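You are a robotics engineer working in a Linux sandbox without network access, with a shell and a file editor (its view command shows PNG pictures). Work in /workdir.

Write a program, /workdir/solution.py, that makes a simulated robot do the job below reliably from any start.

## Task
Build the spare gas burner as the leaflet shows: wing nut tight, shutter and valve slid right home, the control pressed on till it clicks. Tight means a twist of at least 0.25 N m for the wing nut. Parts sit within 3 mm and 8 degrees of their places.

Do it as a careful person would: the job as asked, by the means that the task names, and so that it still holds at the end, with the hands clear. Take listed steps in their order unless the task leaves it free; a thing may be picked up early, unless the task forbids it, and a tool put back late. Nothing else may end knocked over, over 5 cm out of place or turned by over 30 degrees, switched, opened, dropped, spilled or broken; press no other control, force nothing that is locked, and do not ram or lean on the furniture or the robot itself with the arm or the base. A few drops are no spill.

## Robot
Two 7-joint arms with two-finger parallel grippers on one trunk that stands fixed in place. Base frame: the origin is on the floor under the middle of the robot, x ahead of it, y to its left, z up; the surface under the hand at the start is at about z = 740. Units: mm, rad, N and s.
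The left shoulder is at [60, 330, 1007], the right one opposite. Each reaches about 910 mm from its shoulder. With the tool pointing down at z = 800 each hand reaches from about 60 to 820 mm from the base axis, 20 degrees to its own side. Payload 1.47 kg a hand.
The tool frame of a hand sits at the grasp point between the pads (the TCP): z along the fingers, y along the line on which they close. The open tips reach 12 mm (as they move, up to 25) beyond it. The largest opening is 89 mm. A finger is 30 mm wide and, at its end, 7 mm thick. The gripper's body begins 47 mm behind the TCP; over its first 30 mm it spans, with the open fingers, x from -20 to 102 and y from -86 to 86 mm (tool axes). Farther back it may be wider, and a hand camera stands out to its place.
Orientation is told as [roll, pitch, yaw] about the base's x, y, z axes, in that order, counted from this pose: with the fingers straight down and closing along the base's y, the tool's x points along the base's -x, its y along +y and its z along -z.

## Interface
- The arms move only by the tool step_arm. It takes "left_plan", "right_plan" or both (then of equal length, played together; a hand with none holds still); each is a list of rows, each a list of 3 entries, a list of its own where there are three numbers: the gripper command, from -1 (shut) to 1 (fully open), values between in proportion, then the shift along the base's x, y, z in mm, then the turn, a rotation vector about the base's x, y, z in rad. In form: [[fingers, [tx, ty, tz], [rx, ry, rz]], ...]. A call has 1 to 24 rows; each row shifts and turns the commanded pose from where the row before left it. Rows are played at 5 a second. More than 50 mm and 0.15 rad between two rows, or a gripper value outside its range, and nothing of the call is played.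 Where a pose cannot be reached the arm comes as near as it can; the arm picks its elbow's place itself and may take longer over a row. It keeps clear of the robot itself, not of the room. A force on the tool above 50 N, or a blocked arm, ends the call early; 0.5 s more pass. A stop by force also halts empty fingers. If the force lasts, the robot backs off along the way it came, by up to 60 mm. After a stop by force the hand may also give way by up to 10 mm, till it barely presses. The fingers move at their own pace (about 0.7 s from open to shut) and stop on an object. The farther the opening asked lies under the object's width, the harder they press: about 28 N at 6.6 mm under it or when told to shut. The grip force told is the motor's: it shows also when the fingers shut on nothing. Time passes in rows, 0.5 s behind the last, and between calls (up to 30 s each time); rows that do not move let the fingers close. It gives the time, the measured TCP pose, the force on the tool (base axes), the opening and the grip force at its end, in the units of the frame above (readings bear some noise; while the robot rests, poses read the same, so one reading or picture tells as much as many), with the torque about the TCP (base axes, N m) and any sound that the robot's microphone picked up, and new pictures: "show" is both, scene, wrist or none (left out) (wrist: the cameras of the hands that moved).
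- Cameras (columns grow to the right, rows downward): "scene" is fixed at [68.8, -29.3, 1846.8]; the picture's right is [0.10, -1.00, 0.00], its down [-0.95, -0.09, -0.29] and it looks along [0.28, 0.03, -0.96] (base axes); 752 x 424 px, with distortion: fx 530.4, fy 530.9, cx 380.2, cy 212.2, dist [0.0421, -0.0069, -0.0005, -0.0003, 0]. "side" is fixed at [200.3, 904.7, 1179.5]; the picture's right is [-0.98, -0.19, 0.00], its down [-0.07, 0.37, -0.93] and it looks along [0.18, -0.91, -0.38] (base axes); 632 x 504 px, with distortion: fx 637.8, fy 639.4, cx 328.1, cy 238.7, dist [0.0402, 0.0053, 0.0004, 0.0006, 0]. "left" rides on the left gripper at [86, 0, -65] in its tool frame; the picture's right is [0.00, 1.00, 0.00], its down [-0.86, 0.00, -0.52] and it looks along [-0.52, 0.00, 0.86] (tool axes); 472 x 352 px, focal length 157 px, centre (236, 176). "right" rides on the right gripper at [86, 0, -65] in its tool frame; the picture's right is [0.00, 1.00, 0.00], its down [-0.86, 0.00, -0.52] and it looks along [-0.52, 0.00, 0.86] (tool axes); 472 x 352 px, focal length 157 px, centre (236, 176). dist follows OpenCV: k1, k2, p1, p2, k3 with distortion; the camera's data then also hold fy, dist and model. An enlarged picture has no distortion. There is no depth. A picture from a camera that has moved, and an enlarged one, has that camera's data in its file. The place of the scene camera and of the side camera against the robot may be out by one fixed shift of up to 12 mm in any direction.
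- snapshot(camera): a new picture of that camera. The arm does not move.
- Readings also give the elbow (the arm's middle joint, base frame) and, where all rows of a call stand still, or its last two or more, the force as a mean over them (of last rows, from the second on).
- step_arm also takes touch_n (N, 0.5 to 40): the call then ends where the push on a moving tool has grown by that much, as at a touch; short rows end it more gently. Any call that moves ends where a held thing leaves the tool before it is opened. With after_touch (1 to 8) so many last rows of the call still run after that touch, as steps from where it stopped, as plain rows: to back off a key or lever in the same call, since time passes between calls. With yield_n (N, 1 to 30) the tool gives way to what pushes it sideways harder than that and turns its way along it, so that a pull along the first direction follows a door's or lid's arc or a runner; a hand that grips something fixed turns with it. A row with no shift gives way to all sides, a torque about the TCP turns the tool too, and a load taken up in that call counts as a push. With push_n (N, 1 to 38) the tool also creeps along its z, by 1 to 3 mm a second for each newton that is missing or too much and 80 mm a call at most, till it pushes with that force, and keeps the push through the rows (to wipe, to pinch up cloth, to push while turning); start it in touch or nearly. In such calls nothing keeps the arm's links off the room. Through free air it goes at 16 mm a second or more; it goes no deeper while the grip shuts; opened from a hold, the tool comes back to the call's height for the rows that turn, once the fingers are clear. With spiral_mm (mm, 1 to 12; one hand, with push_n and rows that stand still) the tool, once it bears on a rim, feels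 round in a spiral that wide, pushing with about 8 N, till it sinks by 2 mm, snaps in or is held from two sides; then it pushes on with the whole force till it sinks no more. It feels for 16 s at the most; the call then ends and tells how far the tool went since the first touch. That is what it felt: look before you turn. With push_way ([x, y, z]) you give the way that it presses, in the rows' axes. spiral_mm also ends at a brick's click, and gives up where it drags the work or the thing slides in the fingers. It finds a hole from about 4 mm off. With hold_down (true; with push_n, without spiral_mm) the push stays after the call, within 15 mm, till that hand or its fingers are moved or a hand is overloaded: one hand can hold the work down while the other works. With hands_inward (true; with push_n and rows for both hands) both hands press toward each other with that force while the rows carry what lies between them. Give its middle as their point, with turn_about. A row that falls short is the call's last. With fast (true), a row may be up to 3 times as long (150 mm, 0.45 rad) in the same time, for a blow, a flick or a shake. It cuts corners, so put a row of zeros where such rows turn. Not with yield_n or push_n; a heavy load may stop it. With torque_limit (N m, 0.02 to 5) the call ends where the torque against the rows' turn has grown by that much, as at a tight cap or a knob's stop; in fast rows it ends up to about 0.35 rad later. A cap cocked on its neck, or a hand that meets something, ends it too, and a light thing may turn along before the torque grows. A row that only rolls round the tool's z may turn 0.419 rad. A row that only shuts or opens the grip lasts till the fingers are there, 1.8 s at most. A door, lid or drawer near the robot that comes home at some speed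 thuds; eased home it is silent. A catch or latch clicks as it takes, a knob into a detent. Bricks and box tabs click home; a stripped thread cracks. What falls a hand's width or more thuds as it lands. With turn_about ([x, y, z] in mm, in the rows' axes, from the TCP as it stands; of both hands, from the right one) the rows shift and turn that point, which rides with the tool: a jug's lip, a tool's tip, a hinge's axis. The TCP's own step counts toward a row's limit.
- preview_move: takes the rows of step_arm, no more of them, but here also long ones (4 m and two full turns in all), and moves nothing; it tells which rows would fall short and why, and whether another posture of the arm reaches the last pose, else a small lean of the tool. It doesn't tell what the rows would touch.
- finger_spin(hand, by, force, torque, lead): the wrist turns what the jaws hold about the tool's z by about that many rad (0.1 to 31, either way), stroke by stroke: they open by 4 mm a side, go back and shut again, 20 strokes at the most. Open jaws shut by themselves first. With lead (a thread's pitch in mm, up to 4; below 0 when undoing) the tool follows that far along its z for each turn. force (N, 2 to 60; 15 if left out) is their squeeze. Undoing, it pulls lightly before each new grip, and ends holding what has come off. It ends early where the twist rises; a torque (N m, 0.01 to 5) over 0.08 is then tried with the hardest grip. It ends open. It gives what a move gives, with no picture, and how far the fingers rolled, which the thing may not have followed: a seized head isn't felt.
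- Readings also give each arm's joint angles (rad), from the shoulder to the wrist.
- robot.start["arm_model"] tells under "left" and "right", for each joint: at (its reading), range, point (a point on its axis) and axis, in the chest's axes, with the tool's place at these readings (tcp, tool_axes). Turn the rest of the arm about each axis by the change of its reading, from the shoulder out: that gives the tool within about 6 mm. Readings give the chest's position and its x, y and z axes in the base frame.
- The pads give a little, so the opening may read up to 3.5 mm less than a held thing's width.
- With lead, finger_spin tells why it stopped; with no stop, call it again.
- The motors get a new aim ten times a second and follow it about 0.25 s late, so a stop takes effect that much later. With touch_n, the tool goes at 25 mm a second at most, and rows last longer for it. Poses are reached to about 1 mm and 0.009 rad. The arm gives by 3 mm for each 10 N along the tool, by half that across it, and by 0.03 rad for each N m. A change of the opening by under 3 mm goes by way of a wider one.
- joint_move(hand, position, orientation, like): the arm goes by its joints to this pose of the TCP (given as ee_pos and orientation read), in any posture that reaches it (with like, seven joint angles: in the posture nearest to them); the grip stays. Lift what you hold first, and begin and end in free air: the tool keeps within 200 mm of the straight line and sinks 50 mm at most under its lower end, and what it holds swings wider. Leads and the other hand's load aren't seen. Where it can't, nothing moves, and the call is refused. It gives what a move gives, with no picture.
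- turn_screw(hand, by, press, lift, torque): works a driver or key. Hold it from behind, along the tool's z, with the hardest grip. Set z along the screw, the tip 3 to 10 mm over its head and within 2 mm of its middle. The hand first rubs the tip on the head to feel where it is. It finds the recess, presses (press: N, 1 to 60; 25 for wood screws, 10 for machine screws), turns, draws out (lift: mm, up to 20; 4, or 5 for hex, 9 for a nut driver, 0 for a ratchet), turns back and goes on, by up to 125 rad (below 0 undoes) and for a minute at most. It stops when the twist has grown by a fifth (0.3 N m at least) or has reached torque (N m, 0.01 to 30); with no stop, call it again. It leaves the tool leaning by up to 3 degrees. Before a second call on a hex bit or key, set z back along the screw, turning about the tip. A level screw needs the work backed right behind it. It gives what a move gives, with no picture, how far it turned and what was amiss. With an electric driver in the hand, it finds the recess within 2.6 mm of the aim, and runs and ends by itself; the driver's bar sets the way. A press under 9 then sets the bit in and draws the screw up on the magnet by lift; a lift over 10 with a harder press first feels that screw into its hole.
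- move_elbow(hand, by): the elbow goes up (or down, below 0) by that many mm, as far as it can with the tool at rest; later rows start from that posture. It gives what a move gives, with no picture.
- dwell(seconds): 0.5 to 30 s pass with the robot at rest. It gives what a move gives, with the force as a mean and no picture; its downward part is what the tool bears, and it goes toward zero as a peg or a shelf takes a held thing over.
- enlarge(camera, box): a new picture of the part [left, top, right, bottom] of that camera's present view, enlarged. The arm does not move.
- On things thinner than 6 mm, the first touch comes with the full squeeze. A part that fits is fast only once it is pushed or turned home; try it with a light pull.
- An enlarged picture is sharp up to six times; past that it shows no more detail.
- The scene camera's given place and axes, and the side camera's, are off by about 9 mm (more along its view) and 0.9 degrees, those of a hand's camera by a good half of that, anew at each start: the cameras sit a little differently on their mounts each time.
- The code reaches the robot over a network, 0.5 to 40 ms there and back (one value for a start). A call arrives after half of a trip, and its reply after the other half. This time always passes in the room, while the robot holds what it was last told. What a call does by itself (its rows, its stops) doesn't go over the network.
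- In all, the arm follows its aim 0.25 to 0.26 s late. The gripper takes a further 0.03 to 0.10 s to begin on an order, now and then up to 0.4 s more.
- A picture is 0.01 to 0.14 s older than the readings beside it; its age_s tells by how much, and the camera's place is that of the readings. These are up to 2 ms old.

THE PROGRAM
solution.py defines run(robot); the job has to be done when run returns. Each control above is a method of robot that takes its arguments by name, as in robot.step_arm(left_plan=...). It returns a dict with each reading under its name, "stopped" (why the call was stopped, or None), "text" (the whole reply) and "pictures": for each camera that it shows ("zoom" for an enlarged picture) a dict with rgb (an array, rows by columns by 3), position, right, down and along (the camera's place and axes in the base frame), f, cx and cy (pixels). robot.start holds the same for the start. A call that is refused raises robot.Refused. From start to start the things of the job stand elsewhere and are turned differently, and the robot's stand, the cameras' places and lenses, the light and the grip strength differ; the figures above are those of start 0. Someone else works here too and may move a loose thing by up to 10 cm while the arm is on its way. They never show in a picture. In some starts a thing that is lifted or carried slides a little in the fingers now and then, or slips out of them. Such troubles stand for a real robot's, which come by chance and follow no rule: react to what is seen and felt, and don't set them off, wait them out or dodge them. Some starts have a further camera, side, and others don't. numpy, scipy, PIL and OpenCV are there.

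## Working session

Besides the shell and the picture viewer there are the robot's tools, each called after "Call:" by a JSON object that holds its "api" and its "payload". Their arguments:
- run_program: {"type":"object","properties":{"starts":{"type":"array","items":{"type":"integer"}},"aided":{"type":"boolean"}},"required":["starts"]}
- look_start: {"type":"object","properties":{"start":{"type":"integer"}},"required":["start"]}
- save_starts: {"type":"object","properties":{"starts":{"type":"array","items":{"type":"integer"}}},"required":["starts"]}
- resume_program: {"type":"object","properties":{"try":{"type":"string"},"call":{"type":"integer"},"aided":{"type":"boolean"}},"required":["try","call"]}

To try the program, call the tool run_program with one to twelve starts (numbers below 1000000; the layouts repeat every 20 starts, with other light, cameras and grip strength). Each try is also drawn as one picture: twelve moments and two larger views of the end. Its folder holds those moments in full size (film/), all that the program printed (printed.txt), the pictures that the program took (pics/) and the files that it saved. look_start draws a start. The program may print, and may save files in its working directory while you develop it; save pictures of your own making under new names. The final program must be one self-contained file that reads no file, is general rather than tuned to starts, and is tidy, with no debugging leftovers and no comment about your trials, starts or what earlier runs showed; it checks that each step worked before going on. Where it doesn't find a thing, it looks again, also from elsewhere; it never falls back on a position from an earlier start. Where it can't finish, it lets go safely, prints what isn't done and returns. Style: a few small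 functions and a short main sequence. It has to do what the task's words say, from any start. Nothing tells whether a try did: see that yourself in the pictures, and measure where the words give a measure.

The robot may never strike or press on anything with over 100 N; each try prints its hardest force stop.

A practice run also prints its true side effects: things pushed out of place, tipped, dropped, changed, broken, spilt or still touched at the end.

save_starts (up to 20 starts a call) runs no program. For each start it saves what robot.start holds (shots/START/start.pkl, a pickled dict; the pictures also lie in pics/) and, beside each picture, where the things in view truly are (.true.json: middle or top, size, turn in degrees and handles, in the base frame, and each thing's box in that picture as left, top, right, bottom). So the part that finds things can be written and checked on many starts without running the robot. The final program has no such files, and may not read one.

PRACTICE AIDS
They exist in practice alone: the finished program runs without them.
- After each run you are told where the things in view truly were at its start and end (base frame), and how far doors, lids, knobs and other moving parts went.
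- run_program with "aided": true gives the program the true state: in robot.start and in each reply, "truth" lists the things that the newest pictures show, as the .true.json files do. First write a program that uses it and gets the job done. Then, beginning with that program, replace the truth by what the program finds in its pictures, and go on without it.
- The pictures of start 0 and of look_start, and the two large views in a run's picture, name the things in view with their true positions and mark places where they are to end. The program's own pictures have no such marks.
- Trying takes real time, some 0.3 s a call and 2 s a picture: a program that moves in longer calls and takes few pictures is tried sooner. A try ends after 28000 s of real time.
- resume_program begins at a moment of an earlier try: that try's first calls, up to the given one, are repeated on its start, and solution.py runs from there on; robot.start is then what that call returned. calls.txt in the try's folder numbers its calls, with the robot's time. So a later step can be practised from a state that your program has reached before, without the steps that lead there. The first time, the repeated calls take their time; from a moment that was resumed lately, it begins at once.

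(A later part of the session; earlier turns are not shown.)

```bash
cd /workdir && cat src/c_vision.py
```

```text
# ---------------------------------------------------------------- seeing

ON_BENCH = np.array([30, 30, 1e-3, 1e-5, 1e-5, 0.5])
LOOSE = np.array([30, 30, 10, 0.03, 0.03, 0.5])
TUMBLED = np.array([30, 30, 10, 0.3, 0.3, 0.5])
MOUNT_PLAY = np.array([5, 5, 8, 0.01, 0.01, 0.01])
WORK_AREA = np.array([(190, 860), (-680, 680)])
PATCHES = 16
COLOURS = {
    "bench": lambda red, blue, light: (abs(red) < 0.12) & (abs(blue) < 0.13) & (light > -0.85),
    "paper": lambda red, blue, light: (blue > 0.03) & (light > -0.3),
    "dark": lambda red, blue, light: (light < -0.9) & (red < 0.3) | (light < 0) & (blue > 0.12) & (red < 0.1),
    "steel": lambda red, blue, light: (blue > 0.07) & (red < 0.1) & (light > -1.1),
    "brass": lambda red, blue, light: (blue < -0.13) & (red < 0.35) | (light > 0.15) & (blue < 0.1),
    "wood": lambda red, blue, light: (red > 0.12) & (red < 0.6) & (blue < -0.05),
    "red": lambda red, blue, light: (red > 0.3) & (blue > -0.15),
}


def sample(image, pixels):
    return cv2.remap(image, pixels.astype(np.float32), None, cv2.INTER_LINEAR, borderMode=cv2.BORDER_REPLICATE)


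def camera_pose(picture):
    pose = shift(*picture["position"])
    pose[:3, :3] = Rotation.from_matrix(np.c_[picture["right"], picture["down"], picture["along"]]).as_matrix()
    return pose


class View:
    """A picture of a hand camera, with the pose of the hand that took it."""

    def __init__(self, picture, arm):
        self.arm, self.tool = arm, arm.pose
        self.fingers = Shape([block(*box) for box in hand_boxes(arm.opening)[:-2]], 1000)
        self.image = cv2.GaussianBlur(np.asarray(picture["rgb"], np.float32), (0, 0), 0.9)
        self.grain = max(3.0 * np.median(length(self.image[::4, 2:] - self.image[::4, :-2])) / 2, 1.5)
        self.f, self.centre = picture["f"], np.array([picture["cx"], picture["cy"]]) - 0.5

    @property
    def camera(self):
        return self.tool @ self.arm.bracket @ self.arm.mount

    def project(self, points):
        local = carry(inverse(self.camera), points)
        return local[..., :2] / np.maximum(local[..., 2:], 1) * self.f + self.centre

    def shows(self, points, others=()):
        """Which points are in the picture and hidden neither by the fingers nor by the other things."""
        pixels = self.project(points)
        shown = np.all((pixels > 3) & (pixels < np.array(self.image.shape[1::-1]) - 4), 1)
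        for shape, pose in [(self.fingers, self.tool), *others]:
            back = inverse(pose)
            shown[shown] = shape.cast(carry(back, self.camera[:3, 3]), carry(back, points[shown]))[1] < 1.5
        return shown

    def match(self, shape, pose, others, spread):
        """Seeks the picture's edges across the shape's, some `spread` mm to each side.

        Gives the edge points, the way across each, how far off the seen edge is (mm) and how clear it is (0 to 1).
        """
        camera = self.camera
        chosen = shape.visible_edges(carry(inverse(pose), camera[:3, 3]))[0]
        chosen = chosen[self.shows(carry(pose, shape.points[chosen]), others)]
        points = carry(pose, shape.points[chosen])
        if not len(points):
            return points, points, np.zeros(0), np.zeros(0)
        pixels, local = self.project(points), carry(inverse(camera), points)
        along = unit(self.project(points + 0.1 * shape.tangents[chosen] @ pose[:3, :3].T) - pixels)
        across, scale = along[:, ::-1] * [1, -1], self.f / local[:, 2]
        width = np.maximum(spread * scale, 1.2)[:, None]
        steps = np.arange(-int(2.5 * width.max()) - 3, int(2.5 * width.max()) + 4)
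        lines = [sample(self.image, (pixels + k * along)[:, None] + steps[:, None] * across[:, None]) for k in (-2, 0, 2)]
        slope = length(sum(lines)[:, 2:] - sum(lines)[:, :-2]) / 6
        before, here, after, steps = slope[:, :-2], slope[:, 1:-1], slope[:, 2:], steps[2:-2]
        square = length(lines[2] - lines[0])[:, 2:-2] / 4 < 0.4 * here
        merit = ((here >= before) & (here > after) & (here > self.grain) & square) * here ** 0.4
        merit = merit * np.exp(-0.5 * (steps / width) ** 2)
        best = np.arange(len(points)), merit.argmax(1)
        before, here, after = before[best], here[best], after[best]
        miss = steps[best[1]] + np.clip(0.5 * (before - after) / (before - 2 * here + after - 1e-6), -0.5, 0.5)
        ways = np.c_[across, -np.sum(across * local[:, :2], 1) / local[:, 2]] @ camera[:3, :3].T
        return points, ways, miss / scale, (merit[best] > 0) * np.minimum(here / (4 * self.grain), 1)

    def from_above(self, low, high, height, cell, others=()):
        """The picture laid on the level plane at that height, and which of its cells nothing known covers."""
        x, y = np.meshgrid(np.arange(low[0], high[0], cell), np.arange(low[1], high[1], cell))
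        points = np.dstack([x, y, np.full_like(x, height)])
        pixels = self.project(points)
        blur = 0.4 * cell * self.f / (self.camera[2, 3] - height)
        free = np.ones(self.image.shape[:2], np.float32)
        for shape, pose in [(self.fingers, self.tool), *others]:
            triangles = carry(pose, shape.triangles)
            ahead = np.all(carry(inverse(self.camera), triangles)[..., 2] > 1, 1)
            for triangle in self.project(triangles[ahead]):
                cv2.fillConvexPoly(free, np.clip(triangle, -30000, 30000).astype(np.int32), 0)
        free[[0, -1]] = free[:, [0, -1]] = 0
        return sample(cv2.GaussianBlur(self.image, (0, 0), blur), pixels), sample(free, pixels) > 0.99

    def tints(self, image):
        """Redness, blueness and lightness against the bench's colour."""
        y = np.clip(self.camera[1, 3], -250, 250)
        colours, shown = self.from_above((330, y - 330), (690, y + 330), BENCH, 10)
        colours = colours[shown]
        bench = np.median(colours[colours[:, 0] >= np.median(colours[:, 0])], 0)
        red, green, blue = np.moveaxis(np.log((image + 6) / (bench + 6)), -1, 0)
        return red - green, blue - green, green


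def trust(miss, clarity, spread):
    return 4 * clarity / (1 + (miss / (0.6 * spread)) ** 2)


def levers(frame, points, ways):
    """How each edge point moves across its edge for a shift along, and a turn about, the frame's axes."""
    return np.c_[ways @ frame[:3, :3], np.cross(points - frame[:3, 3], ways) @ frame[:3, :3]]


def fit(shape, pose, views, others=(), slack=ON_BENCH, frame=None, spread=3.0, tolerance=0.6):
    """Draws the shape onto the pictures' edges; slack is how far it may shift and turn in the frame's axes.

    Gives the pose and the share of its edges that the pictures bear out.
    """
    frame = shift(*pose[:3, 3]) if frame is None else frame
    in_frame, total = inverse(frame) @ pose, np.zeros(6)
    for spread in np.geomspace(spread, tolerance, 4 + int(0.8 * spread / tolerance)):
        points, ways, miss, clarity = map(np.concatenate, zip(*[v.match(shape, pose, others, spread) for v in views]))
        if len(points) < 20:
            return pose, 0.0
        rows, step = levers(frame, points, ways), np.zeros(6)
        for _ in range(3):
            weighted = rows.T * trust(miss - rows @ step, clarity, spread)
            step = np.linalg.solve(weighted @ rows + np.diag(slack ** -2.0), weighted @ miss - total / slack ** 2)
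        total += step
        pose = frame @ nudged(np.eye(4), total) @ in_frame
    return pose, np.mean((clarity > 0) & (np.abs(miss - rows @ step) < tolerance))


def best_fit(shape, pose, views, guesses, frame=None, **options):
    """The best of the fits that begin at the pose nudged by each guess, in the frame's axes."""
    frame = shift(*pose[:3, 3]) if frame is None else frame
    starts = [frame @ nudged(np.eye(4), np.array(guess, float)) for guess in guesses]
    return max((fit(shape, start @ inverse(frame) @ pose, views, frame=start, **options) for start in starts), key=lambda f: f[1])


def calibrate(arm, views, shape, pose):
    """Finds how the camera sits on the hand, from pictures of one thing on the bench. Gives that thing's pose."""
    def misses(steps):
        arm.mount = nudged(np.eye(4), steps[:6])
        points = carry(nudged(pose, np.r_[steps[6:8], 0, 0, 0, steps[8]]), shape.points[::20])
        return np.concatenate([(view.project(points) - pixels).ravel() for view, pixels in seen])

    steps = np.zeros(9)
    for spread in (7, 3, 1.5):
        start = nudged(pose, np.r_[steps[6:8], 0, 0, 0, steps[8]])
        fits = [fit(shape, start, [view], slack=LOOSE, spread=spread) for view in views]
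        seen = [(view, view.project(carry(found, shape.points[::20])))
                for view, (found, score) in zip(views, fits) if score > 0.6 * max(s for _, s in fits)]
        steps = least_squares(lambda s: np.r_[misses(s), s[:6] / MOUNT_PLAY], steps, x_scale="jac", loss="soft_l1").x
        arm.mount = nudged(np.eye(4), steps[:6])
    return fit(shape, start, views)


def edge_maps(image, grain):
    """For eight directions, how well an edge of that direction shows at or next to each cell."""
    dx, dy = (cv2.Sobel(image, cv2.CV_32F, *order, scale=1 / 8) for order in ((1, 0), (0, 1)))
    double = np.sum((dx + 1j * dy) ** 2, 2)
    clarity = np.clip((np.sqrt(np.abs(double)) - 0.7 * grain) / 9, 0, 1)
    maps = [clarity * np.maximum(-np.cos(np.angle(double) - k * PI / 4), 0) ** 2 for k in range(8)]
    return np.array([0.7 * cv2.dilate(m, np.ones((3, 3))) + 0.3 * m for m in maps], np.float32)


def template(shape, pose, eye, height):
    """Where the shape's edges, its inside and the bench round it fall on a level plane, seen from the eye."""
    def flat(points):
        rays = carry(pose, points) - eye
        return eye[:2] + rays[:, :2] * (height - eye[2]) / rays[:, 2:]

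    local_eye = carry(inverse(pose), eye)
    chosen, outline = shape.visible_edges(local_eye)
    points, tangents = shape.points[chosen], shape.tangents[chosen]
    along = flat(points + 0.1 * tangents) - flat(points)
    direction = np.round(np.arctan2(along[:, 1], along[:, 0]) * 8 / PI).astype(int) % 8
    aside = unit(np.cross(tangents, points - local_eye))[outline]
    near, far = (np.r_[points[outline] + k * aside, points[outline] - k * aside] for k in shape.radius * np.array([0.05, 0.14]))
    return (flat(points), direction, flat(near[shape.cast(local_eye, near)[0] >= 0]),
            flat(far[shape.cast(local_eye, far)[0] < 0]))


def search(shape, colours, attitudes, area, view, others):
    """Tries the shape in each attitude all over the area. Gives (merit, pose) of each patch's best try."""
    cell, eye = np.clip(shape.radius / 20, 1.2, 8), view.camera[:3, 3]
    height, half = min(carry(attitudes[0], shape.middle)[2], BENCH + 55), int(np.ceil(max(30, 0.3 * min(shape.radius, 150)) / cell))
    ahead, margin = unit(view.camera[:2, 2]), 2 * shape.radius + 2 * half * cell
    patches = np.array(list(itertools.product(*[np.arange(a + half * cell, b + half * cell, 2 * half * cell) for a, b in area])))
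    patches = patches[np.abs((patches - eye[:2]) @ ahead - 140) < 200]
    if not len(patches):
        return []
    origin = patches.min(0) - margin
    image, shown = view.from_above(origin, patches.max(0) + margin, height, cell, others)
    tints = view.tints(image)
    own = (np.any([COLOURS[colour](*tints) for colour in colours], 0) & shown).astype(np.float32)
    layers = np.concatenate([edge_maps(image, view.grain), [own, COLOURS["bench"](*tints)]]) * shown
    window = np.lib.stride_tricks.sliding_window_view(layers, (2 * half + 1,) * 2, (1, 2))

    def mean_at(layer, points):
        x, y = np.clip(np.round((points - origin) / cell).astype(int) - half, 0, np.array(window.shape[2:0:-1]) - 1).T
        return window[layer, y, x].sum(0) / max(len(x), 1)

    def attempt(patch, attitude):
        pose = shift(*patch - carry(attitude, shape.middle)[:2]) @ attitude
        edge, direction, inside, around = template(shape, pose, eye, height)
        merit = 0.6 * mean_at(direction, edge) + 0.2 * mean_at(8, inside) + 0.2 * mean_at(9, around)
        row, column = np.unravel_index(merit.argmax(), merit.shape)
        return merit.max(), shift((column - half) * cell, (row - half) * cell) @ pose

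    size = int(shape.radius / cell)
    promise = cv2.blur(own, (int(1.5 * size),) * 2) * cv2.blur(layers[9], (4 * size,) * 2) ** 2
    columns, rows = ((patches - origin) / cell).astype(int).T
    promise = cv2.dilate(promise, np.ones((2 * half + 1,) * 2))[rows, columns]
    return [max((attempt(patches[k], attitude) for attitude in attitudes), key=lambda t: t[0])
            for k in np.argsort(-promise)[:PATCHES] if promise[k] > 0.01]
```

```bash
cd /workdir && cat src/d_arm.py src/e_scene.py
```

```text
# ---------------------------------------------------------------- the arms

STILL = np.zeros(6)
FULL_STRETCH = 640.0
UPPER_ARM, FOREARM, WRIST_ASIDE, WRIST_BACK = 298.0, 351.0, 76.0, 247.0


class Setback(Exception):
    """A step went wrong; another attempt may mend it."""


class Arm:
    """One arm with its gripper and camera."""

    def __init__(self, robot, readings, name):
        self.robot, self.readings, self.name = robot, readings, name
        self.side = 1 if name == "left" else -1
        self.shoulder = np.add(robot.start["chest position"], (60, 330 * self.side, 0))
        self.home = shift(350, 560 * self.side, 1020) @ turn(z=1.9 * self.side) @ DOWN
        self.lens = robot.snapshot(camera=name)["pictures"][name]
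        self.bracket = inverse(self.pose) @ camera_pose(self.lens)
        self.mount, self.asked = np.eye(4), OPEN

    @property
    def pose(self):
        pose = shift(*self.readings[self.name + "_ee_pos"])
        pose[:3, :3] = Rotation.from_euler("xyz", self.readings[self.name + "_orientation"]).as_matrix()
        return pose @ DOWN

    @property
    def opening(self):
        return self.readings[self.name + "_width"]

    @property
    def holding(self):
        return self.asked == 0 and self.opening > 2

    @property
    def wound(self):
        """Whether the shoulder has drifted toward a posture from which the arm cannot stretch."""
        return abs(self.readings[self.name + "_joint angles"][2]) > 0.8

    @property
    def force(self):
        return np.array(self.readings[self.name + "_wrist_force"])

    @property
    def torque(self):
        return self.readings[self.name + "_torque"][2]

    def play(self, steps, opening=None, **options):
        """Plays the steps (shift and turn) as rows. Gives why they were stopped, or None."""
        self.asked, before = self.asked if opening is None else min(opening, OPEN), self.opening
        grip = float(np.clip(2 * self.asked / OPEN - 1, -1, 1))
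        rows = [[grip, [float(v) for v in step[:3]], [float(v) for v in step[3:]]] for step in steps]
        for first in range(0, len(rows), 24):
            self.readings.update(self.robot.step_arm(**{self.name + "_plan": rows[first:first + 24]}, **options))
            if self.readings["stopped"]:
                break
        if "left the tool" in (self.readings["stopped"] or ""):
            raise Setback("it slipped out of the fingers")
        if opening is None and self.asked == 0 and abs(self.opening - before) > 3:
            raise Setback("it slid in the fingers")
        return self.readings["stopped"]

    def bearing(self, pose):
        """The direction of the wrist from the shoulder."""
        x, y = (carry(pose, (0, 0, -WRIST_BACK)) - self.shoulder)[:2]
        return np.arctan2(y, x)

    def posture(self, pose):
        """The places of elbow and wrist joint at that pose, with the elbow up."""
        elbow, behind = self.shoulder, carry(pose, (0, 0, -WRIST_BACK))
        for _ in range(2):
            wrist = behind + WRIST_ASIDE * unit(pose[:3, :2] @ ((elbow - behind) @ pose[:3, :2]))
            span, way = length(wrist - self.shoulder), unit(wrist - self.shoulder)
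            along = np.clip((UPPER_ARM ** 2 - FOREARM ** 2 + span ** 2) / (2 * span), -UPPER_ARM, UPPER_ARM)
            elbow = self.shoulder + along * way + np.sqrt(UPPER_ARM ** 2 - along ** 2) * unit((0, 0, 1) - way[2] * way)
        return elbow, wrist

    def stretch(self, pose):
        return length(self.posture(pose)[1] - self.shoulder)

    def twist(self, pose):
        """The last joint's angle, 0 to 2 pi: its stops lie where the camera faces the elbow."""
        x, y = (self.posture(pose)[0] - pose[:3, 3]) @ pose[:3, :2]
        return self.side * np.arctan2(y, x) % (2 * PI)

    def strain(self, pose):
        """How awkward the pose is: above 1 at the ends of the arm's reach, turn and bend, or across the trunk."""
        elbow, wrist = self.posture(pose)
        stretch, twist = length(wrist - self.shoulder), abs(self.twist(pose) - 3.05)
        bend = np.linalg.det([unit(wrist - elbow), pose[:3, 2], turn(z=self.bearing(pose))[:3, 1]])
        return (max(stretch - 540, 0) ** 2 / 1e4 + max(stretch - FULL_STRETCH, 125 - stretch, 0)
                + (twist / 2.7) ** 4 + 30 * max(twist - 2.6, 0) + 60 * max(0.15 - bend, 0)
                + (1 + pose[2, 2]) * (3 + max(280 - stretch, 0) / 7) + max(-self.side * self.bearing(pose), 0) ** 8)

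    def within_reach(self, pose):
        """The pose, drawn toward the shoulder as far as need be."""
        for _ in range(80):
            if self.stretch(pose) > FULL_STRETCH:
                pose = shift(*4 * unit((self.shoulder - pose[:3, 3])[:2])) @ pose
        return pose

    def yaw(self, pose):
        """The hand's turn about the vertical, counted so that it jumps only at the last joint's stops."""
        rough = self.bearing(pose) + self.side * self.twist(pose)
        rest = turn(z=-rough) @ pose @ DOWN
        return rough + np.arctan2(rest[1, 0] - rest[0, 1], rest[0, 0] + rest[1, 1])

    def path(self, start, goal):
        """Poses along a straight line; the hand turns the way round that keeps off the last joint's stops."""
        yaws = [self.yaw(start), self.yaw(goal)]
        leans = [step_between(DOWN, turn(z=-yaw) @ p)[3:] for yaw, p in zip(yaws, (start, goal))]
        travel = goal[:3, 3] - start[:3, 3]
        count = int(max(length(travel) / 30, (abs(yaws[1] - yaws[0]) + length(leans[1] - leans[0])) / 0.14)) + 1
        return [shift(*start[:3, 3] + s * travel) @ turn(z=yaws[0] + s * (yaws[1] - yaws[0]))
                @ turn(*leans[0] + s * (leans[1] - leans[0])) @ DOWN for s in np.linspace(0, 1, count + 1)]

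    def move(self, *goals, **options):
        """Moves through the goals in free air."""
        steps = [step_between(a, b) for leg in itertools.pairwise([self.pose, *goals]) for a, b in itertools.pairwise(self.path(*leg))]
        if self.play(steps + [STILL], **options):
            raise Setback(f"the {self.name} hand met something")

    def swing(self, goal):
        """Goes to the pose by the joints, into the posture with the elbow up, if there is a way."""
        angles = Rotation.from_matrix((goal @ DOWN)[:3, :3]).as_euler("xyz")
        like = [float(-self.side * self.bearing(goal)), 0.2, 0.0, 2.0, 0.0, 1.0, float(self.twist(goal) - PI)]
        with contextlib.suppress(self.robot.Refused):
            self.readings.update(self.robot.joint_move(hand=self.name, position=goal[:3, 3].tolist(),
                                                       orientation=angles.tolist(), like=like))

    def settle(self, goal, held=np.eye(4)):
        """Brings the tool, or what it holds, as near to the goal as the arm's smallest steps allow."""
        for _ in range(6):
            error = step_between(self.pose @ held, goal)
            if length(error[3:]) > 0.012:
                step = step_between(self.pose, goal @ inverse(held))
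            else:
                step = np.r_[np.round(error[:3]) * (np.abs(error[:3]) > 0.58), 0, 0, 0]
            if not step.any():
                return note("      err", _, error)
            if length(step[:3]) > 40 or length(step[3:]) > 0.5:
                raise Setback(f"the {self.name} arm did not get where it was sent")
            self.slide(step, 10)
        note("      unsettled", error)

    def slide(self, way, touch):
        """Moves straight by that way, or till something resists with `touch` N. Tells whether something did."""
        step = np.r_[way, 0, 0, 0][:6]
        count = int(max(length(step[:3]) / 3, length(step[3:]) / 0.1)) + 1
        return self.play([step / count] * count, touch_n=touch)

    def lean(self, way, force):
        """Creeps along the way till the tool presses with that force."""
        for _ in range(6):
            if -self.force @ way < force:
                self.play([np.r_[way, 0, 0, 0], STILL, STILL])

    def spin(self, angle, stride=0.3, **options):
        """Turns about the vertical. Tells whether something stopped that."""
        count = int(abs(angle) / stride) + 1
        return self.play([(0, 0, 0, 0, 0, angle / count)] * count, **options)

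    def enlarged(self, box):
        return self.robot.enlarge(camera=self.name, box=[int(v) for v in box])["pictures"]["zoom"]

    def look(self, points):
        """An enlarged picture of these points and a little round them."""
        size = np.array(self.lens["rgb"].shape[1::-1])
        local = carry(inverse(self.pose @ self.bracket @ self.mount), points)
        pixels = np.clip(local[:, :2] / np.maximum(local[:, 2:], 1) * self.lens["f"] + size / 2, 0, size)
        extent = size * np.clip(np.max((1.15 * np.ptp(pixels, axis=0) + 16) / size), 1 / 6, 1)
        corner = np.clip((pixels.min(0) + pixels.max(0) - extent) / 2, 0, size - extent)
        return View(self.enlarged([*corner, *corner + extent]), self)

    def panorama(self):
        """The camera's whole view, put together from four enlarged pictures."""
        whole = self.robot.snapshot(camera=self.name)["pictures"][self.name]
        rows, columns = whole["rgb"].shape[:2]
        image = cv2.resize(whole["rgb"], None, fx=2, fy=2)
        for left, top in itertools.product((0, columns // 2), (0, rows // 2)):
            tile = self.enlarged((left, top, left + columns // 2, top + rows // 2))
            scale = 2 * whole["f"] / tile["f"]
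            place = [[scale, 0, 2 * whole["cx"] - 0.5 - scale * (tile["cx"] - 0.5)],
                     [0, scale, 2 * whole["cy"] - 0.5 - scale * (tile["cy"] - 0.5)]]
            warped = cv2.warpAffine(tile["rgb"], np.array(place), (2 * columns, 2 * rows), borderMode=cv2.BORDER_REPLICATE)
            quarter = np.s_[2 * top:2 * top + rows, 2 * left:2 * left + columns]
            image[quarter] = np.minimum(warped[quarter] * (image[quarter].mean() / warped[quarter].mean()), 255)
        return View(dict(tile, rgb=image, f=2 * whole["f"], cx=2 * whole["cx"], cy=2 * whole["cy"]), self)


# ---------------------------------------------------------------- where things are

SUPPORTS = [f"pot support {k}" for k in (1, 2, 3, 4)]
SEARCH_ORDER = ["stand", "leaflet", "wind shield", "holder", "casting", "drip pan", "flame ring", "cap", "shutter rest",
                "valve", "control", "wing nut", "shutter", *SUPPORTS]
LOOK_ALIKES = {
    "wind shield": [(0, 0, 0, 0, 0, k * PI / 18) for k in range(36)],
    "valve": [STILL, (0, 0, 0, 0, 0, PI)],
    "holder": [(0, y, 0, 0, 0, 0) for y in (0, -44, 44)],
    "leaflet": [(0, y, 0, 0, 0, 0) for y in range(-150, 151, 15)],
}
SEEN, GLIMPSED = 0.4, 0.33


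def best_views(views, shape, pose, count=2):
    """The pictures that show the place best; more of them for a large thing."""
    middle = carry(pose, shape.middle)
    return sorted(views, key=lambda view: length(carry(view.camera, (0, 0, 350)) - middle))[:count + int(shape.radius / 80)]


def ways_to_lie(name, attitudes, stride):
    """The attitudes, each at every turn about the vertical that looks different."""
    poses = []
    for attitude in attitudes:
        alike = sum(abs((attitude @ spin @ inverse(attitude))[2, 2] - 1) < 1e-6 for spin in kind(name).spins)
        poses += [turn(z=yaw) @ attitude for yaw in np.arange(0, 2 * PI / alike - 0.1, stride)]
    return poses


class Scene:
    """Where each thing was last seen, what rides on what, and where else a handled part might be."""

    def __init__(self):
        self.poses, self.hints = {}, {}
        self.riders = {"shutter": ("shutter rest", SHUTTER_ON_REST),
                       **{name: ("holder", slot @ turn(y=-0.03)) for name, slot in zip(SUPPORTS, HOLDER_SLOTS)}}

    def load(self, name):
        """The thing and all that rides on it, with their poses in its frame."""
        return {name: UPRIGHT, **{rider: pose for rider, (base, pose) in self.riders.items() if base == name}}

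    def remember(self, name, pose):
        self.poses.update({member: pose @ place for member, place in self.load(name).items()})

    def forget(self, name):
        self.riders.pop(name, None)
        for member in self.load(name):
            self.poses.pop(member, None)

    def frame(self, base):
        return self.poses[base] if base else UPRIGHT

    def middle(self, name):
        return carry(self.poses[name], kind(name).shape.middle)

    def corners(self, name):
        return carry(self.poses[name], kind(name).shape.corners)

    def obstacles(self, but):
        return np.concatenate([np.zeros((0, 3))] + [carry(pose, kind(name).shape.points[::2])
                                                    for name, pose in self.poses.items() if name != but])

    def near(self, point, radius, but=None):
        """The shapes and poses of the things that are near enough to hide something at that point."""
        return [(kind(name).shape, pose) for name, pose in self.poses.items()
                if name != but and length(self.corners(name) - point).min() < radius + 60]

    def fitted(self, name, views, guesses=(STILL,), **options):
        """The thing's pose as the pictures show it, and the share of its edges that they bear out."""
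        shape, before = kind(name).shape, self.poses[name]
        others = self.near(self.middle(name), shape.radius, name)
        pose, score = best_fit(shape, before, views, guesses, others=others, **options)
        note("fit", name, pose, score, views, before)
        return spun_like(pose, before) if is_round(name) else pose, score

    def refit(self, name, views, guesses=(STILL,), **options):
        """Corrects the thing's pose if the pictures bear it out. Gives how well they do."""
        pose, score = self.fitted(name, views, guesses, **options)
        if score > SEEN:
            self.remember(name, pose)
        return score

    def candidates(self, name, solids, views, area):
        """The likeliest poses of a thing on the bench, with their merits."""
        attitudes = ways_to_lie(name, kind(name).attitudes[:None if name in self.hints else 1], PI / 18)
        if name == "leaflet":
            attitudes = [turn(z=yaw) @ attitudes[0] for yaw in np.arange(-0.2, 0.21, 0.04)]
            area = self.poses["stand"][:2, 3:] + [(180, 440), (-350, 350)]
        coarse = Shape(solids, kind(name).shape.radius / 14)
        known = [(kind(other).shape, pose) for other, pose in self.poses.items()]
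        tries = [found for view in views for found in search(coarse, kind(name).colours, attitudes, area, view, known)]
        return sorted(tries, key=lambda found: -found[0])[:10]

    def locate(self, name, views, area=WORK_AREA, least=GLIMPSED):
        """Seeks a thing in the pictures, apart from those that are known."""
        solids = [carry(pose, solid) for member, pose in self.load(name).items() for solid in kind(member).solids]
        shape, close = Shape(solids, kind(name).shape.radius / 25), area is not WORK_AREA

        def fitted(pose, guesses=(STILL,)):
            middle = carry(pose, shape.middle)
            options = dict(others=self.near(middle, shape.radius), spread=max(5, shape.radius / 25), tolerance=1.2,
                           slack=TUMBLED if close and name in self.hints else ON_BENCH, frame=shift(*middle))
            chosen = best_views(views, shape, pose, 4 if close else 2)
            return max((fit(shape, pose @ nudged(UPRIGHT, guess), chosen, **options) for guess in guesses), key=lambda f: f[1])

        tries = self.candidates(name, solids, views, area) + [(0.7, pose) for pose in self.hints.get(name, [])]
        if tries:
            merit, pose, _ = max(((merit, *fitted(pose)) for merit, pose in tries), key=lambda f: f[0] + (1 + 3 * close) * f[2])
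            pose, score = fitted(pose, LOOK_ALIKES.get(name, [STILL]))
            note("locate", name, float(merit), float(score), carry(pose, shape.middle), pose[2, :3], [v.no for v in views][0])
            if score > least:
                self.remember(name, pose)

    def take_stock(self, views, area=WORK_AREA, wanted=None):
        """Checks that the things in the area are where they were last seen, and seeks those that are not."""
        for name in [name for name in self.poses if name not in self.riders and name != wanted]:
            if np.all(np.abs(self.middle(name)[:2] - area.mean(1)) < np.ptp(area, axis=1) / 2):
                if self.refit(name, best_views(views, kind(name).shape, self.poses[name]), tolerance=1.2) < GLIMPSED:
                    self.forget(name)
        if wanted in self.poses:
            self.hints.setdefault(wanted, []).append(self.poses[wanted])
            self.forget(wanted)
        for name in SEARCH_ORDER:
            if name not in self.poses and name not in self.riders and (name == "stand" or "stand" in self.poses):
                self.locate(name, views, area)

    def offset(self, place):
        """How far the part is from where it belongs, in the axes of its base, and the angle that it is off."""
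        point, pose = kind(place.name).shape.middle * (1, 1, 0.5), inverse(self.frame(place.base)) @ self.poses[place.name]
        turned = [pose @ spin for spin in kind(place.name).spins]
        if len(turned) > 1:
            turned = [spun_like(one, place.seat) for one in turned]
        return carry(pose, point) - carry(place.seat, point), min(length(step_between(place.seat, one)[3:]) for one in turned)

    def seated(self, place):
        away, angle = self.offset(place)
        note("seated", place.name, away, float(np.degrees(angle)))
        return length(away) < 3 and angle < np.radians(7)

    def started(self, place):
        """Whether the part is already on the last stretch of its way in."""
        (away, angle), way = self.offset(place), np.array(place.route[-1])
        return angle < 0.2 and length(away - way * np.clip(away @ way / (way @ way), -0.2, 0.9)) < 4
```

```bash
cd /workdir && cat src/f_plan.py src/g_job.py
```

```text
# ---------------------------------------------------------------- planning

# A place: the part, what it goes on, its pose there, the offsets by which it comes in, the push that it may
# need (N), and how far short of the pose it may come to rest when pushed.
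Place = namedtuple("Place", "name base seat route push short")
Plan = namedtuple("Plan", "arm grasp origin goal")
STEPS = [
    Place("drip pan", "stand", shift(z=40), [(0, 0, 79)], 4, 2),
    Place("casting", "stand", shift(z=43), [(0, 0, 62)], 8, 2),
    Place("flame ring", "stand", shift(z=76), [(0, 0, 8)], 5, 1.6),
    Place("cap", "stand", shift(z=93), [(0, 0, 26)], 5, 2),
    Place("wing nut", "stand", shift(z=106.8), [(0, 0, 12)], 4, 8.6),
    Place("wind shield", "stand", shift(z=40), [(0, 0, 43)], 5, 2.5),
    Place("shutter", "stand", shift(123.5, 0, 69) @ ALONG_X, [(25, 0, 0.7)], 6, 2.5),
    Place("valve", "stand", shift(150.8, 0, 40), [(22, 0, 10), (22, 0, 0)], 9, 2.5),
    Place("control", "stand", shift(151.3, 0, 87.3), [(0, 0, 14)], 6, 7),
] + [Place(name, "stand", socket @ shift(z=42), [(0, 0, 31)], 6, 3) for name, socket in zip(SUPPORTS, SOCKETS)]
SET_DOWN, INTO_SLOT = ([(0, 0, 6)], 4, 40), ([(0, 0, 35)], 5, 4)
EASY, DETOUR, HOPELESS = 5.0, 4.0, 60.0


def gap(tool, opening, points):
    """The least distance between the hand and the points."""
    boxes = np.array(hand_boxes(opening))
    local = carry(inverse(tool), points)
    local = local[(length(local[:, :2]) < 125) & (local[:, 2] < 40), None]
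    return np.maximum(boxes[:, ::2] - local, local - boxes[:, 1::2]).max(2).min(initial=50)


def effort(scene, place, arm, grasp, obstacles):
    """How hard it is to hold the part so at that place; and the place, with the part spun the easiest way."""
    options = [(HOPELESS, place)]
    for spin in kind(place.name).spins if grasp.cost < 2 or not place.base else []:
        tool = scene.frame(place.base) @ place.seat @ spin @ grasp.tool
        if tool[2, 2] < -0.5 and carry(tool, hand_corners(grasp.width))[:, 2].min() > BENCH - 2:
            strain = max(arm.strain(tool), arm.strain(shift(z=place.route[0][2] + 12) @ tool))
            if strain < min(cost for cost, _ in options):
                room = gap(tool, grasp.opening, obstacles)
                options.append((strain + (max(12 - room, 0) / 10) ** 3 + 3 * max(-room, 0) + grasp.cost / 2,
                                place._replace(seat=place.seat @ spin)))
    return min(options, key=lambda option: option[0])


def resting_places(scene, name, obstacles):
    """Free places where the part could be set down, to be taken anew or by the other hand."""
    shape = kind(name).shape
    spots = np.array(list(itertools.product(range(290, 700, 15), range(-480, 481, 15))))
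    room = np.minimum(cdist(spots, obstacles[:, :2]).min(1) - shape.radius, 70)
    places = []
    for wish in (scene.middle(name)[:2], (420, 0), (480, 250), (480, -250)):
        best = np.argmax(room - length(spots - wish) / 5)
        if room[best] > 8:
            places += [Place(name, None, shift(*spots[best] - carry(way, shape.middle)[:2]) @ way, *SET_DOWN)
                       for way in ways_to_lie(name, kind(name).attitudes, PI / 4)]
    if name in SUPPORTS and "holder" in scene.poses:
        for slot, spin in itertools.product(HOLDER_SLOTS, ROUND[::6]):
            head = carry(scene.poses["holder"] @ slot @ spin, shape.points[shape.points[:, 2] > 60])
            if cdist(head, obstacles).min() > 10:
                places.append(Place(name, "holder", slot @ spin, *INTO_SLOT))
    return places


def make_plan(scene, arms, step, failed=()):
    """The hand, grasp and goal of the part's next move: to its seat, or to where it can be taken better."""
    holds, obstacles = list(itertools.product(arms, kind(step.name).grasps)), scene.obstacles(step.name)
    origin = Place(step.name, None, scene.poses[step.name], *INTO_SLOT if step.name in SUPPORTS else SET_DOWN)
    doubts = [0.7 * sum(plan.arm is arm and plan.grasp is grasp for plan in failed) for arm, grasp in holds]

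    def weigh(places):
        options = [[effort(scene, place, *hold, obstacles) for hold in holds] for place in places]
        costs = np.array([[cost for cost, _ in row] for row in options]) + doubts
        moves = (costs[:, None] + costs).min(2) + DETOUR
        to_go = np.r_[moves[:-1, -1], 0]
        for _ in range(3):
            to_go = np.minimum(to_go, (moves + to_go).min(1))
        goal = 1 + np.argmin(moves[0, 1:] + to_go[1:])
        hold = np.argmin(costs[0] + costs[goal])
        note("plan", step.name, holds[hold][0].name, hold % len(kind(step.name).grasps), costs[0, hold], costs[goal, hold], to_go[goal], places[goal].base)
        return moves[0, goal] - DETOUR, to_go[goal], Plan(*holds[hold], options[0][hold][1], options[goal][hold][1])

    cost, rest, plan = weigh([origin, step])
    if cost > EASY and not scene.started(step):
        cost, rest, plan = weigh([origin, *resting_places(scene, step.name, obstacles), step])
    if cost + rest >= HOPELESS:
        raise Setback("no hand can take it as it lies")
    return plan


# ---------------------------------------------------------------- the work

ATTEMPTS = 12
TIGHT = 0.42
SURVEYS = [(0, 0), (110, 60), (-90, -60)]
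WINGS = grasps((0, 0, 11.8), 3.8, [0])[0]
ON_STUD = np.array([0.02, 0.02, 3, 1e-4, 1e-4, 0.5])
IN_FINGERS = np.array([2.0, 1.0, 2.0, 0.05, 0.1, 0.05])
SLIDES = np.array([STILL] + [sign * row for row in np.diag([2.5, 2, 2.5, 0, 0.06, 0])[[0, 1, 2, 4]] for sign in (1, -1)])


def headroom(body, things, floor):
    """How far these points must rise to be well above the floor and above the things near them."""
    near = cdist(body[:, :2], things[:, :2]) < 35
    return max(np.max(np.where(near, things[:, 2], floor).max(1, initial=floor) + 20 - body[:, 2]), 0)


class Fitter:
    """Works with both arms, one at a time."""

    def __init__(self, robot):
        readings = dict(robot.start)
        self.arms = [Arm(robot, readings, name) for name in ("left", "right")]
        self.scene, self.troubles, self.plan = Scene(), (Setback, robot.Refused), None

    def travel(self, arm, goal, load=None, opening=None):
        """Takes the hand over what is in the way to the goal; a load has room to sag in the fingers."""
        body = hand_corners(round(arm.opening))
        if load:
            points = carry(inverse(arm.pose) @ self.scene.poses[load], kind(load).shape.points[::8])
            body = np.r_[body, points, points + (0, 0, max(5 - points[np.abs(points[:, 0]) < 15, 2].min(initial=5), 0))]
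        things, path = self.scene.obstacles(load), arm.path(arm.pose, goal)
        heights = [pose[2, 3] + headroom(carry(pose, body), things, BENCH + (10 if load else 130)) for pose in path]
        heights = maximum_filter1d(heights, 3)
        heights = np.minimum(np.maximum.accumulate(heights), np.maximum.accumulate(heights[::-1])[::-1])
        path = [arm.within_reach(shift(z=height - pose[2, 3]) @ pose) for height, pose in zip(heights, path)]
        arm.move(path[0])
        arm.move(*path[1:], opening=opening)
        if not load and (arm.wound or apart(arm.pose, path[-1]) > 12):
            arm.swing(path[-1])
        if apart(arm.pose, path[-1]) > 12:
            note("SHORT", step_between(arm.pose, path[-1]), arm.stretch(path[-1]), arm.twist(path[-1]), arm.readings[arm.name + "_joint angles"])
            raise Setback(f"the {arm.name} arm did not get where it was sent")
        arm.move(goal, touch_n=8)

    def park(self, arm):
        if apart(arm.pose, arm.home) > 30:
            with contextlib.suppress(Setback):
                self.travel(arm, arm.home)
            arm.swing(arm.home)

    def go(self, arm, goal, load=None, opening=None):
        """Travels to the goal, once the other arm is out of the way."""
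        self.park(self.arms[arm is self.arms[0]])
        self.travel(arm, goal, load, opening)

    def look_around(self, ahead=0, aside=0):
        """Pictures of the whole bench."""
        views = []
        for arm, y in itertools.product(self.arms, (410, 190, -30)):
            pose = shift(470 + ahead, (y + aside) * arm.side, BENCH + 285 - max(ahead, 0) / 2)
            self.go(arm, arm.within_reach(pose @ turn(z=arm.side * PI / 2) @ DOWN), opening=OPEN)
            views.append(arm.panorama())
        return views

    def look_from_all_sides(self, arm, middle, points):
        """Four pictures of the points, with the hand turning over their middle."""
        above, views = shift(*middle[:2], BENCH + 190), []
        for twist, aside in ((0.8, 60), (2.3, -10), (3.8, 60), (5.3, -10))[::1 if arm.twist(arm.pose) < PI else -1]:
            pose = above @ turn(z=arm.bearing(above @ DOWN) + arm.side * twist) @ shift(aside) @ DOWN
            while gap(pose, OPEN, self.scene.obstacles(None)) < 15 and pose[0, 3] > 300:
                pose = shift(-15, 0, 3) @ pose
            self.go(arm, arm.within_reach(pose), opening=OPEN)
            views.append(arm.look(points))
        return views

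    def get_ready(self):
        """Finds the stand, learns from it how the cameras sit on the hands, and finds all else."""
        scene = self.scene
        for arm in self.arms:
            arm.swing(arm.home)
        for offset in SURVEYS:
            if "stand" not in scene.poses:
                views = self.look_around(*offset)
                scene.locate("stand", views, least=0.15)
        if "stand" not in scene.poses:
            raise Setback("the stand is not to be seen")
        for arm in self.arms[::-1]:
            sides = self.look_from_all_sides(arm, carry(scene.poses["stand"], (25, 0, 0)), scene.corners("stand"))
            scene.poses["stand"], score = calibrate(arm, sides, kind("stand").shape, scene.poses["stand"])
            note("fit", "stand", scene.poses["stand"], score, sides, scene.poses["stand"])
            note("camera", arm.name, step_between(np.eye(4), arm.mount))
        scene.take_stock(views)

    def look_closely(self, name, spot):
        """Seeks the part anew round that spot, however it may lie."""
        arm, area = self.arms[int(spot[1] < 0)], np.add.outer(spot[:2], (-135, 135))
        box = list(itertools.product(*area, [BENCH + 10]))
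        self.scene.take_stock(self.look_from_all_sides(arm, spot, box), area, name)

    def find(self, name):
        """Looks all over the bench, from other places each time, till the part and the stand are known."""
        scene = self.scene
        for offset in SURVEYS:
            if not {name, "stand"} <= set(scene.poses):
                scene.take_stock(self.look_around(*offset))
                if name in scene.poses and name in scene.hints:
                    self.look_closely(name, scene.middle(name))
        if not {name, "stand"} <= set(scene.poses):
            raise Setback(f"the {name} is not to be seen")

    def approach(self, step, failed):
        """Brings a hand over the part and sees from there that it lies as thought. Gives the plan for it."""
        scene, name = self.scene, step.name
        for _ in range(3):
            plan = arm, grasp, origin, _ = self.plan = make_plan(scene, self.arms, step, failed)
            scene.poses[name] = origin.seat
            self.go(arm, arm.within_reach(origin.seat @ grasp.tool @ shift(z=-65)), opening=grasp.opening)
            if scene.refit(name, [arm.look(scene.corners(name))], LOOK_ALIKES.get(name, [STILL])[:2], spread=4) < SEEN:
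                break
            if apart(origin.seat, scene.poses[name]) < 6:
                return plan._replace(origin=origin._replace(seat=scene.poses[name]))
        raise Setback("it is not where it was seen before")

    def grip(self, plan):
        """Closes the fingers on the part. Gives its pose in the tool's frame."""
        arm, grasp, origin, _ = plan
        tool = origin.seat @ grasp.tool
        tool = shift(z=max(BENCH + 1 - carry(tool, hand_corners(grasp.width))[:, 2].min(), 0)) @ tool
        between = carry(inverse(grasp.tool), kind(origin.name).shape.points)
        back = tip_reach(grasp.width) + 6 - between[length(between[:, :2]) < 50, 2].min()
        arm.move(tool @ shift(z=-back), touch_n=6)
        arm.settle(tool @ shift(z=-back))
        if arm.slide((back - 2) * tool[:3, 2], 6):
            raise Setback("the fingers met something")
        arm.settle(tool)
        arm.play([STILL], 0)
        note("grip", arm.opening, arm.force, arm.readings[arm.name + "_joint angles"], arm.twist(arm.pose) - PI)
        if abs(arm.opening - grasp.width - 0.3) > 2.4:
            arm.play([STILL], grasp.opening)
            raise Setback("the fingers did not close on it as they should")
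        return inverse(tool) @ origin.seat

    def regard(self, arm, name, held, way=None):
        """Sees how the part sits in the fingers now. A push leaves it as it was, or slides it along that way."""
        def tried(view, guesses, freedom, favour=0.0):
            pose, score = scene.fitted(name, [view], guesses, slack=freedom * IN_FINGERS, frame=arm.pose @ shift(z=15))
            return pose, score + favour

        scene = self.scene
        scene.poses[name] = arm.pose @ held
        view = arm.look(scene.corners(name))
        if way is None:
            fits = [tried(view, SLIDES, 1)]
        else:
            along = np.r_[0.06 + np.abs(way @ arm.pose[:3, :3]), 1, 1, 1]
            fits = [tried(view, [STILL], 0.01, 0.15), tried(view, along * SLIDES, along)]
        if max(score for _, score in fits) < 0.66:
            sags = [np.r_[-depth * arm.pose[2, :3], 0, 0, 0] for depth in range(5, 50, 4)]
            view = arm.look(np.r_[scene.corners(name), scene.corners(name) - (0, 0, 40)])
            fits.append(tried(view, [*4 * SLIDES, *8 * SLIDES, *sags], 4, -0.1))
        scene.poses[name] = max(fits + [(scene.poses[name], 0.45)], key=lambda found: found[1])[0]
        return inverse(arm.pose) @ scene.poses[name]

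    def bring(self, arm, held, origin, goal):
        """Lifts the part and carries it to where its way in begins."""
        scene, name = self.scene, goal.name
        arm.move(shift(z=origin.route[0][2] + 6) @ arm.pose, touch_n=15)
        scene.poses[name] = arm.pose @ held
        entry = shift(*goal.route[0]) @ goal.seat
        self.go(arm, scene.frame(goal.base) @ shift(z=12) @ entry @ inverse(held), name)
        note("carried", arm.opening, arm.force, arm.readings[arm.name + "_joint angles"], arm.twist(arm.pose) - PI)
        held = self.regard(arm, name, held)
        if goal.base and scene.refit(goal.base, [arm.look(scene.corners(goal.base))], tolerance=0.9) < GLIMPSED:
            raise Setback(f"the {goal.base} is not where it was")
        arm.settle(scene.frame(goal.base) @ entry, held)
        return held

    def feed(self, arm, held, place, goal, way):
        """Slides the held part along the way to the goal. Where it catches, it is tried round where it got farthest."""
        across, centre, least, misses = unit(np.cross(way, (1, 0.1, 0.1))), np.zeros(3), np.inf, 0
        left = step_between(arm.pose @ held, goal)[:3]
        for attempt in range(20):
            short = max(left @ way, 0) + 2 * (attempt > 0)
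            aside = centre + 0.6 * np.sqrt(misses) * turn(*2.4 * attempt * way)[:3, :3] @ across
            arm.settle(shift(*aside - short * way) @ goal, held)
            arm.slide(way * (short + 3 + place.push / 3), place.push)
            note("after", step_between(arm.pose @ held, goal), arm.force, bool(arm.readings["stopped"]))
            held = self.regard(arm, place.name, held, way)
            left, misses = step_between(arm.pose @ held, goal)[:3], misses + 1
            if left @ way < place.short:
                return held
            if left @ way < least - 0.8:
                centre, least, misses = way * (left @ way) - left, left @ way, 1
        arm.slide(-way * max(length(place.route[-1]) - short, 3), 15)
        raise Setback("it does not go in")

    def put_in(self, arm, held, place, offsets):
        """Feeds the part from each of these offsets to the next, and then to its seat."""
        poses = [self.scene.frame(place.base) @ shift(*offset) @ place.seat for offset in (*offsets, (0, 0, 0))]
        for start, goal in itertools.pairwise(poses):
            way = unit(goal[:3, 3] - start[:3, 3])
            if place.name == "valve" and abs(way[2]) < 0.5:
                goal = shift(z=(arm.pose @ held)[2, 3] + 0.9 - goal[2, 3]) @ goal
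            held = self.feed(arm, held, place, goal, way)
        return held

    def take_wings(self, arm, height):
        """Pinches the wings of the nut on the stud, with the wrist wound back. Gives the nut's height."""
        scene = self.scene
        nut = scene.poses["wing nut"] = spun_like(scene.poses["stand"] @ shift(z=height), scene.poses["wing nut"])
        tool = min((nut @ spin @ WINGS.tool for spin in TWO_WAYS), key=lambda t: abs(3.05 + arm.side - arm.twist(t)))
        arm.play([STILL], 52)
        arm.spin(arm.side * (arm.twist(tool) - arm.twist(arm.pose)), 0.4)
        guesses = [(0, 0, 0, 0, 0, angle) for angle in (0, 0.3, -0.3)]
        if scene.refit("wing nut", [arm.look(scene.corners("wing nut"))], guesses, slack=ON_STUD) < SEEN:
            raise Setback("it is not on the stud")
        arm.settle(scene.poses["wing nut"] @ inverse(nut) @ tool)
        arm.play([STILL], 0)
        return scene.poses["wing nut"][2, 3] - BENCH

    def screw(self, arm):
        """Runs the nut down by half turns, then tightens it while the wrist measures the twist."""
        height = self.scene.poses["wing nut"][2, 3] - BENCH
        for _ in range(30):
            held = inverse(arm.pose) @ self.scene.poses["wing nut"]
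            room = arm.twist(arm.pose) - 0.45 if arm.side > 0 else 2 * PI - 0.6 - arm.twist(arm.pose)
            stop = arm.spin(-min(room, PI), torque_limit=0.15, **({"push_n": 3} if height > 112 else {}))
            note("stroke", round(room, 2), height, arm.force, arm.torque, arm.opening)
            twists = [0, 0]
            while stop and len(twists) < 16 and np.mean(twists[-2:]) < TIGHT:
                arm.play([(0, 0, 0, 0, 0, -0.05), STILL, STILL])
                twists.append(arm.torque)
            note("tighten", twists[2:])
            self.scene.poses["wing nut"] = arm.pose @ held
            if np.mean(twists[-2:]) >= TIGHT:
                return print(f"wing nut: tightened with {twists[-1]:.2f} N m")
            height = self.take_wings(arm, height - 0.5)
        raise Setback("it does not get tight")

    def press(self, arm, held, place):
        """Presses the control down till it clicks."""
        for force in (18, 24):
            for _ in range(10):
                arm.play([(0, 0, -1, 0, 0, 0), (0, 0, -1, 0, 0, 0), STILL, STILL])
                note("press", arm.force, (arm.pose @ held)[:3, 3])
                if any(sound in arm.readings["text"] for sound in ("snap", "click")):
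                    return print("control: heard it click")
                if arm.force[2] > force:
                    break
            held = self.regard(arm, place.name, held)
            away, angle = self.scene.offset(place)
            if away[2] < 1 and angle < 0.1:
                return
        arm.slide((0, 0, 8), 40)
        raise Setback("it does not click")

    def fasten(self, arm, held, step):
        if step.name == "wing nut":
            self.screw(arm)
        if step.name == "control":
            self.press(arm, held, step)
            arm.lean(np.array([0, 0, 1.0]), -4)
        if step.name in ("shutter", "valve", "control"):
            arm.lean(-self.scene.poses["stand"][:3, 0], 3)
            note("leant", arm.force)

    def release(self, plan, place):
        """Lets go, backs off, and sees where the part has come to rest."""
        arm, scene, name = plan.arm, self.scene, place.name
        arm.play([STILL], plan.grasp.opening)
        views = [arm.look(scene.corners(name))]
        arm.move(arm.within_reach(arm.pose @ shift(z=-60)), touch_n=6)
        if place.base:
            scene.refit(place.base, [arm.look(scene.corners(place.base))], tolerance=0.9)
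        if scene.refit(name, views + [arm.look(scene.corners(name))], slack=LOOSE) < SEEN:
            raise Setback("it did not stay where it was put")
        if place.base:
            scene.riders[name] = place.base, inverse(scene.poses[place.base]) @ scene.poses[name]

    def move_part(self, step, plan):
        """Takes the part to the plan's goal; where that fails, it is set down again where it was."""
        scene, (arm, _, origin, goal) = self.scene, plan
        started, held = scene.started(step), self.grip(plan)
        scene.riders.pop(step.name, None)
        scene.hints[step.name] = [origin.seat, scene.frame(goal.base) @ goal.seat]
        try:
            if not started:
                held = self.bring(arm, held, origin, goal)
            held = self.put_in(arm, held, goal, goal.route[-1:] if started else goal.route)
            if goal.base == "stand":
                self.fasten(arm, held, step)
        except self.troubles as trouble:
            note("TROUBLE", trouble)
            scene.poses[step.name] = arm.pose @ held
            if arm.holding and not ("stand" in scene.poses and scene.started(step)):
                self.put_in(arm, self.bring(arm, self.regard(arm, step.name, held), origin, origin), origin, origin.route)
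            raise
        self.release(plan, goal)

    def let_go(self):
        for arm in self.arms:
            if arm.asked == 0:
                with contextlib.suppress(*self.troubles):
                    arm.play([STILL], arm.opening + 14)
                    arm.move(arm.pose @ shift(z=-30), touch_n=8)

    def mount(self, step):
        """Tries till the part is seen in its place; after a setback it is sought anew."""
        scene, name, fastened, failed = self.scene, step.name, False, []
        for attempt in range(ATTEMPTS):
            if attempt % 3 == 2:
                scene.take_stock(self.look_around())
            self.find(name)
            spot = scene.middle(name)
            try:
                plan, fastened = self.approach(step, failed), False
                self.move_part(step, plan)
                fastened = plan.goal.base == "stand"
                if fastened and not scene.seated(step):
                    raise Setback("it does not seem to sit right")
            except self.troubles as trouble:
                print(f"{name}: {trouble}")
                note("SETBACK", name, trouble)
                failed += [self.plan] if self.plan else []
                self.let_go()
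                now = scene.middle(name) if name in scene.poses else spot
                self.look_closely(name, now + unit(spot - now) * min(length(spot - now) / 2, 70))
            if fastened and {name, "stand"} <= set(scene.poses) and scene.seated(step):
                scene.riders[name] = "stand", inverse(scene.poses["stand"]) @ scene.poses[name]
                return
        raise Setback(f"the {name} could not be put in")
```

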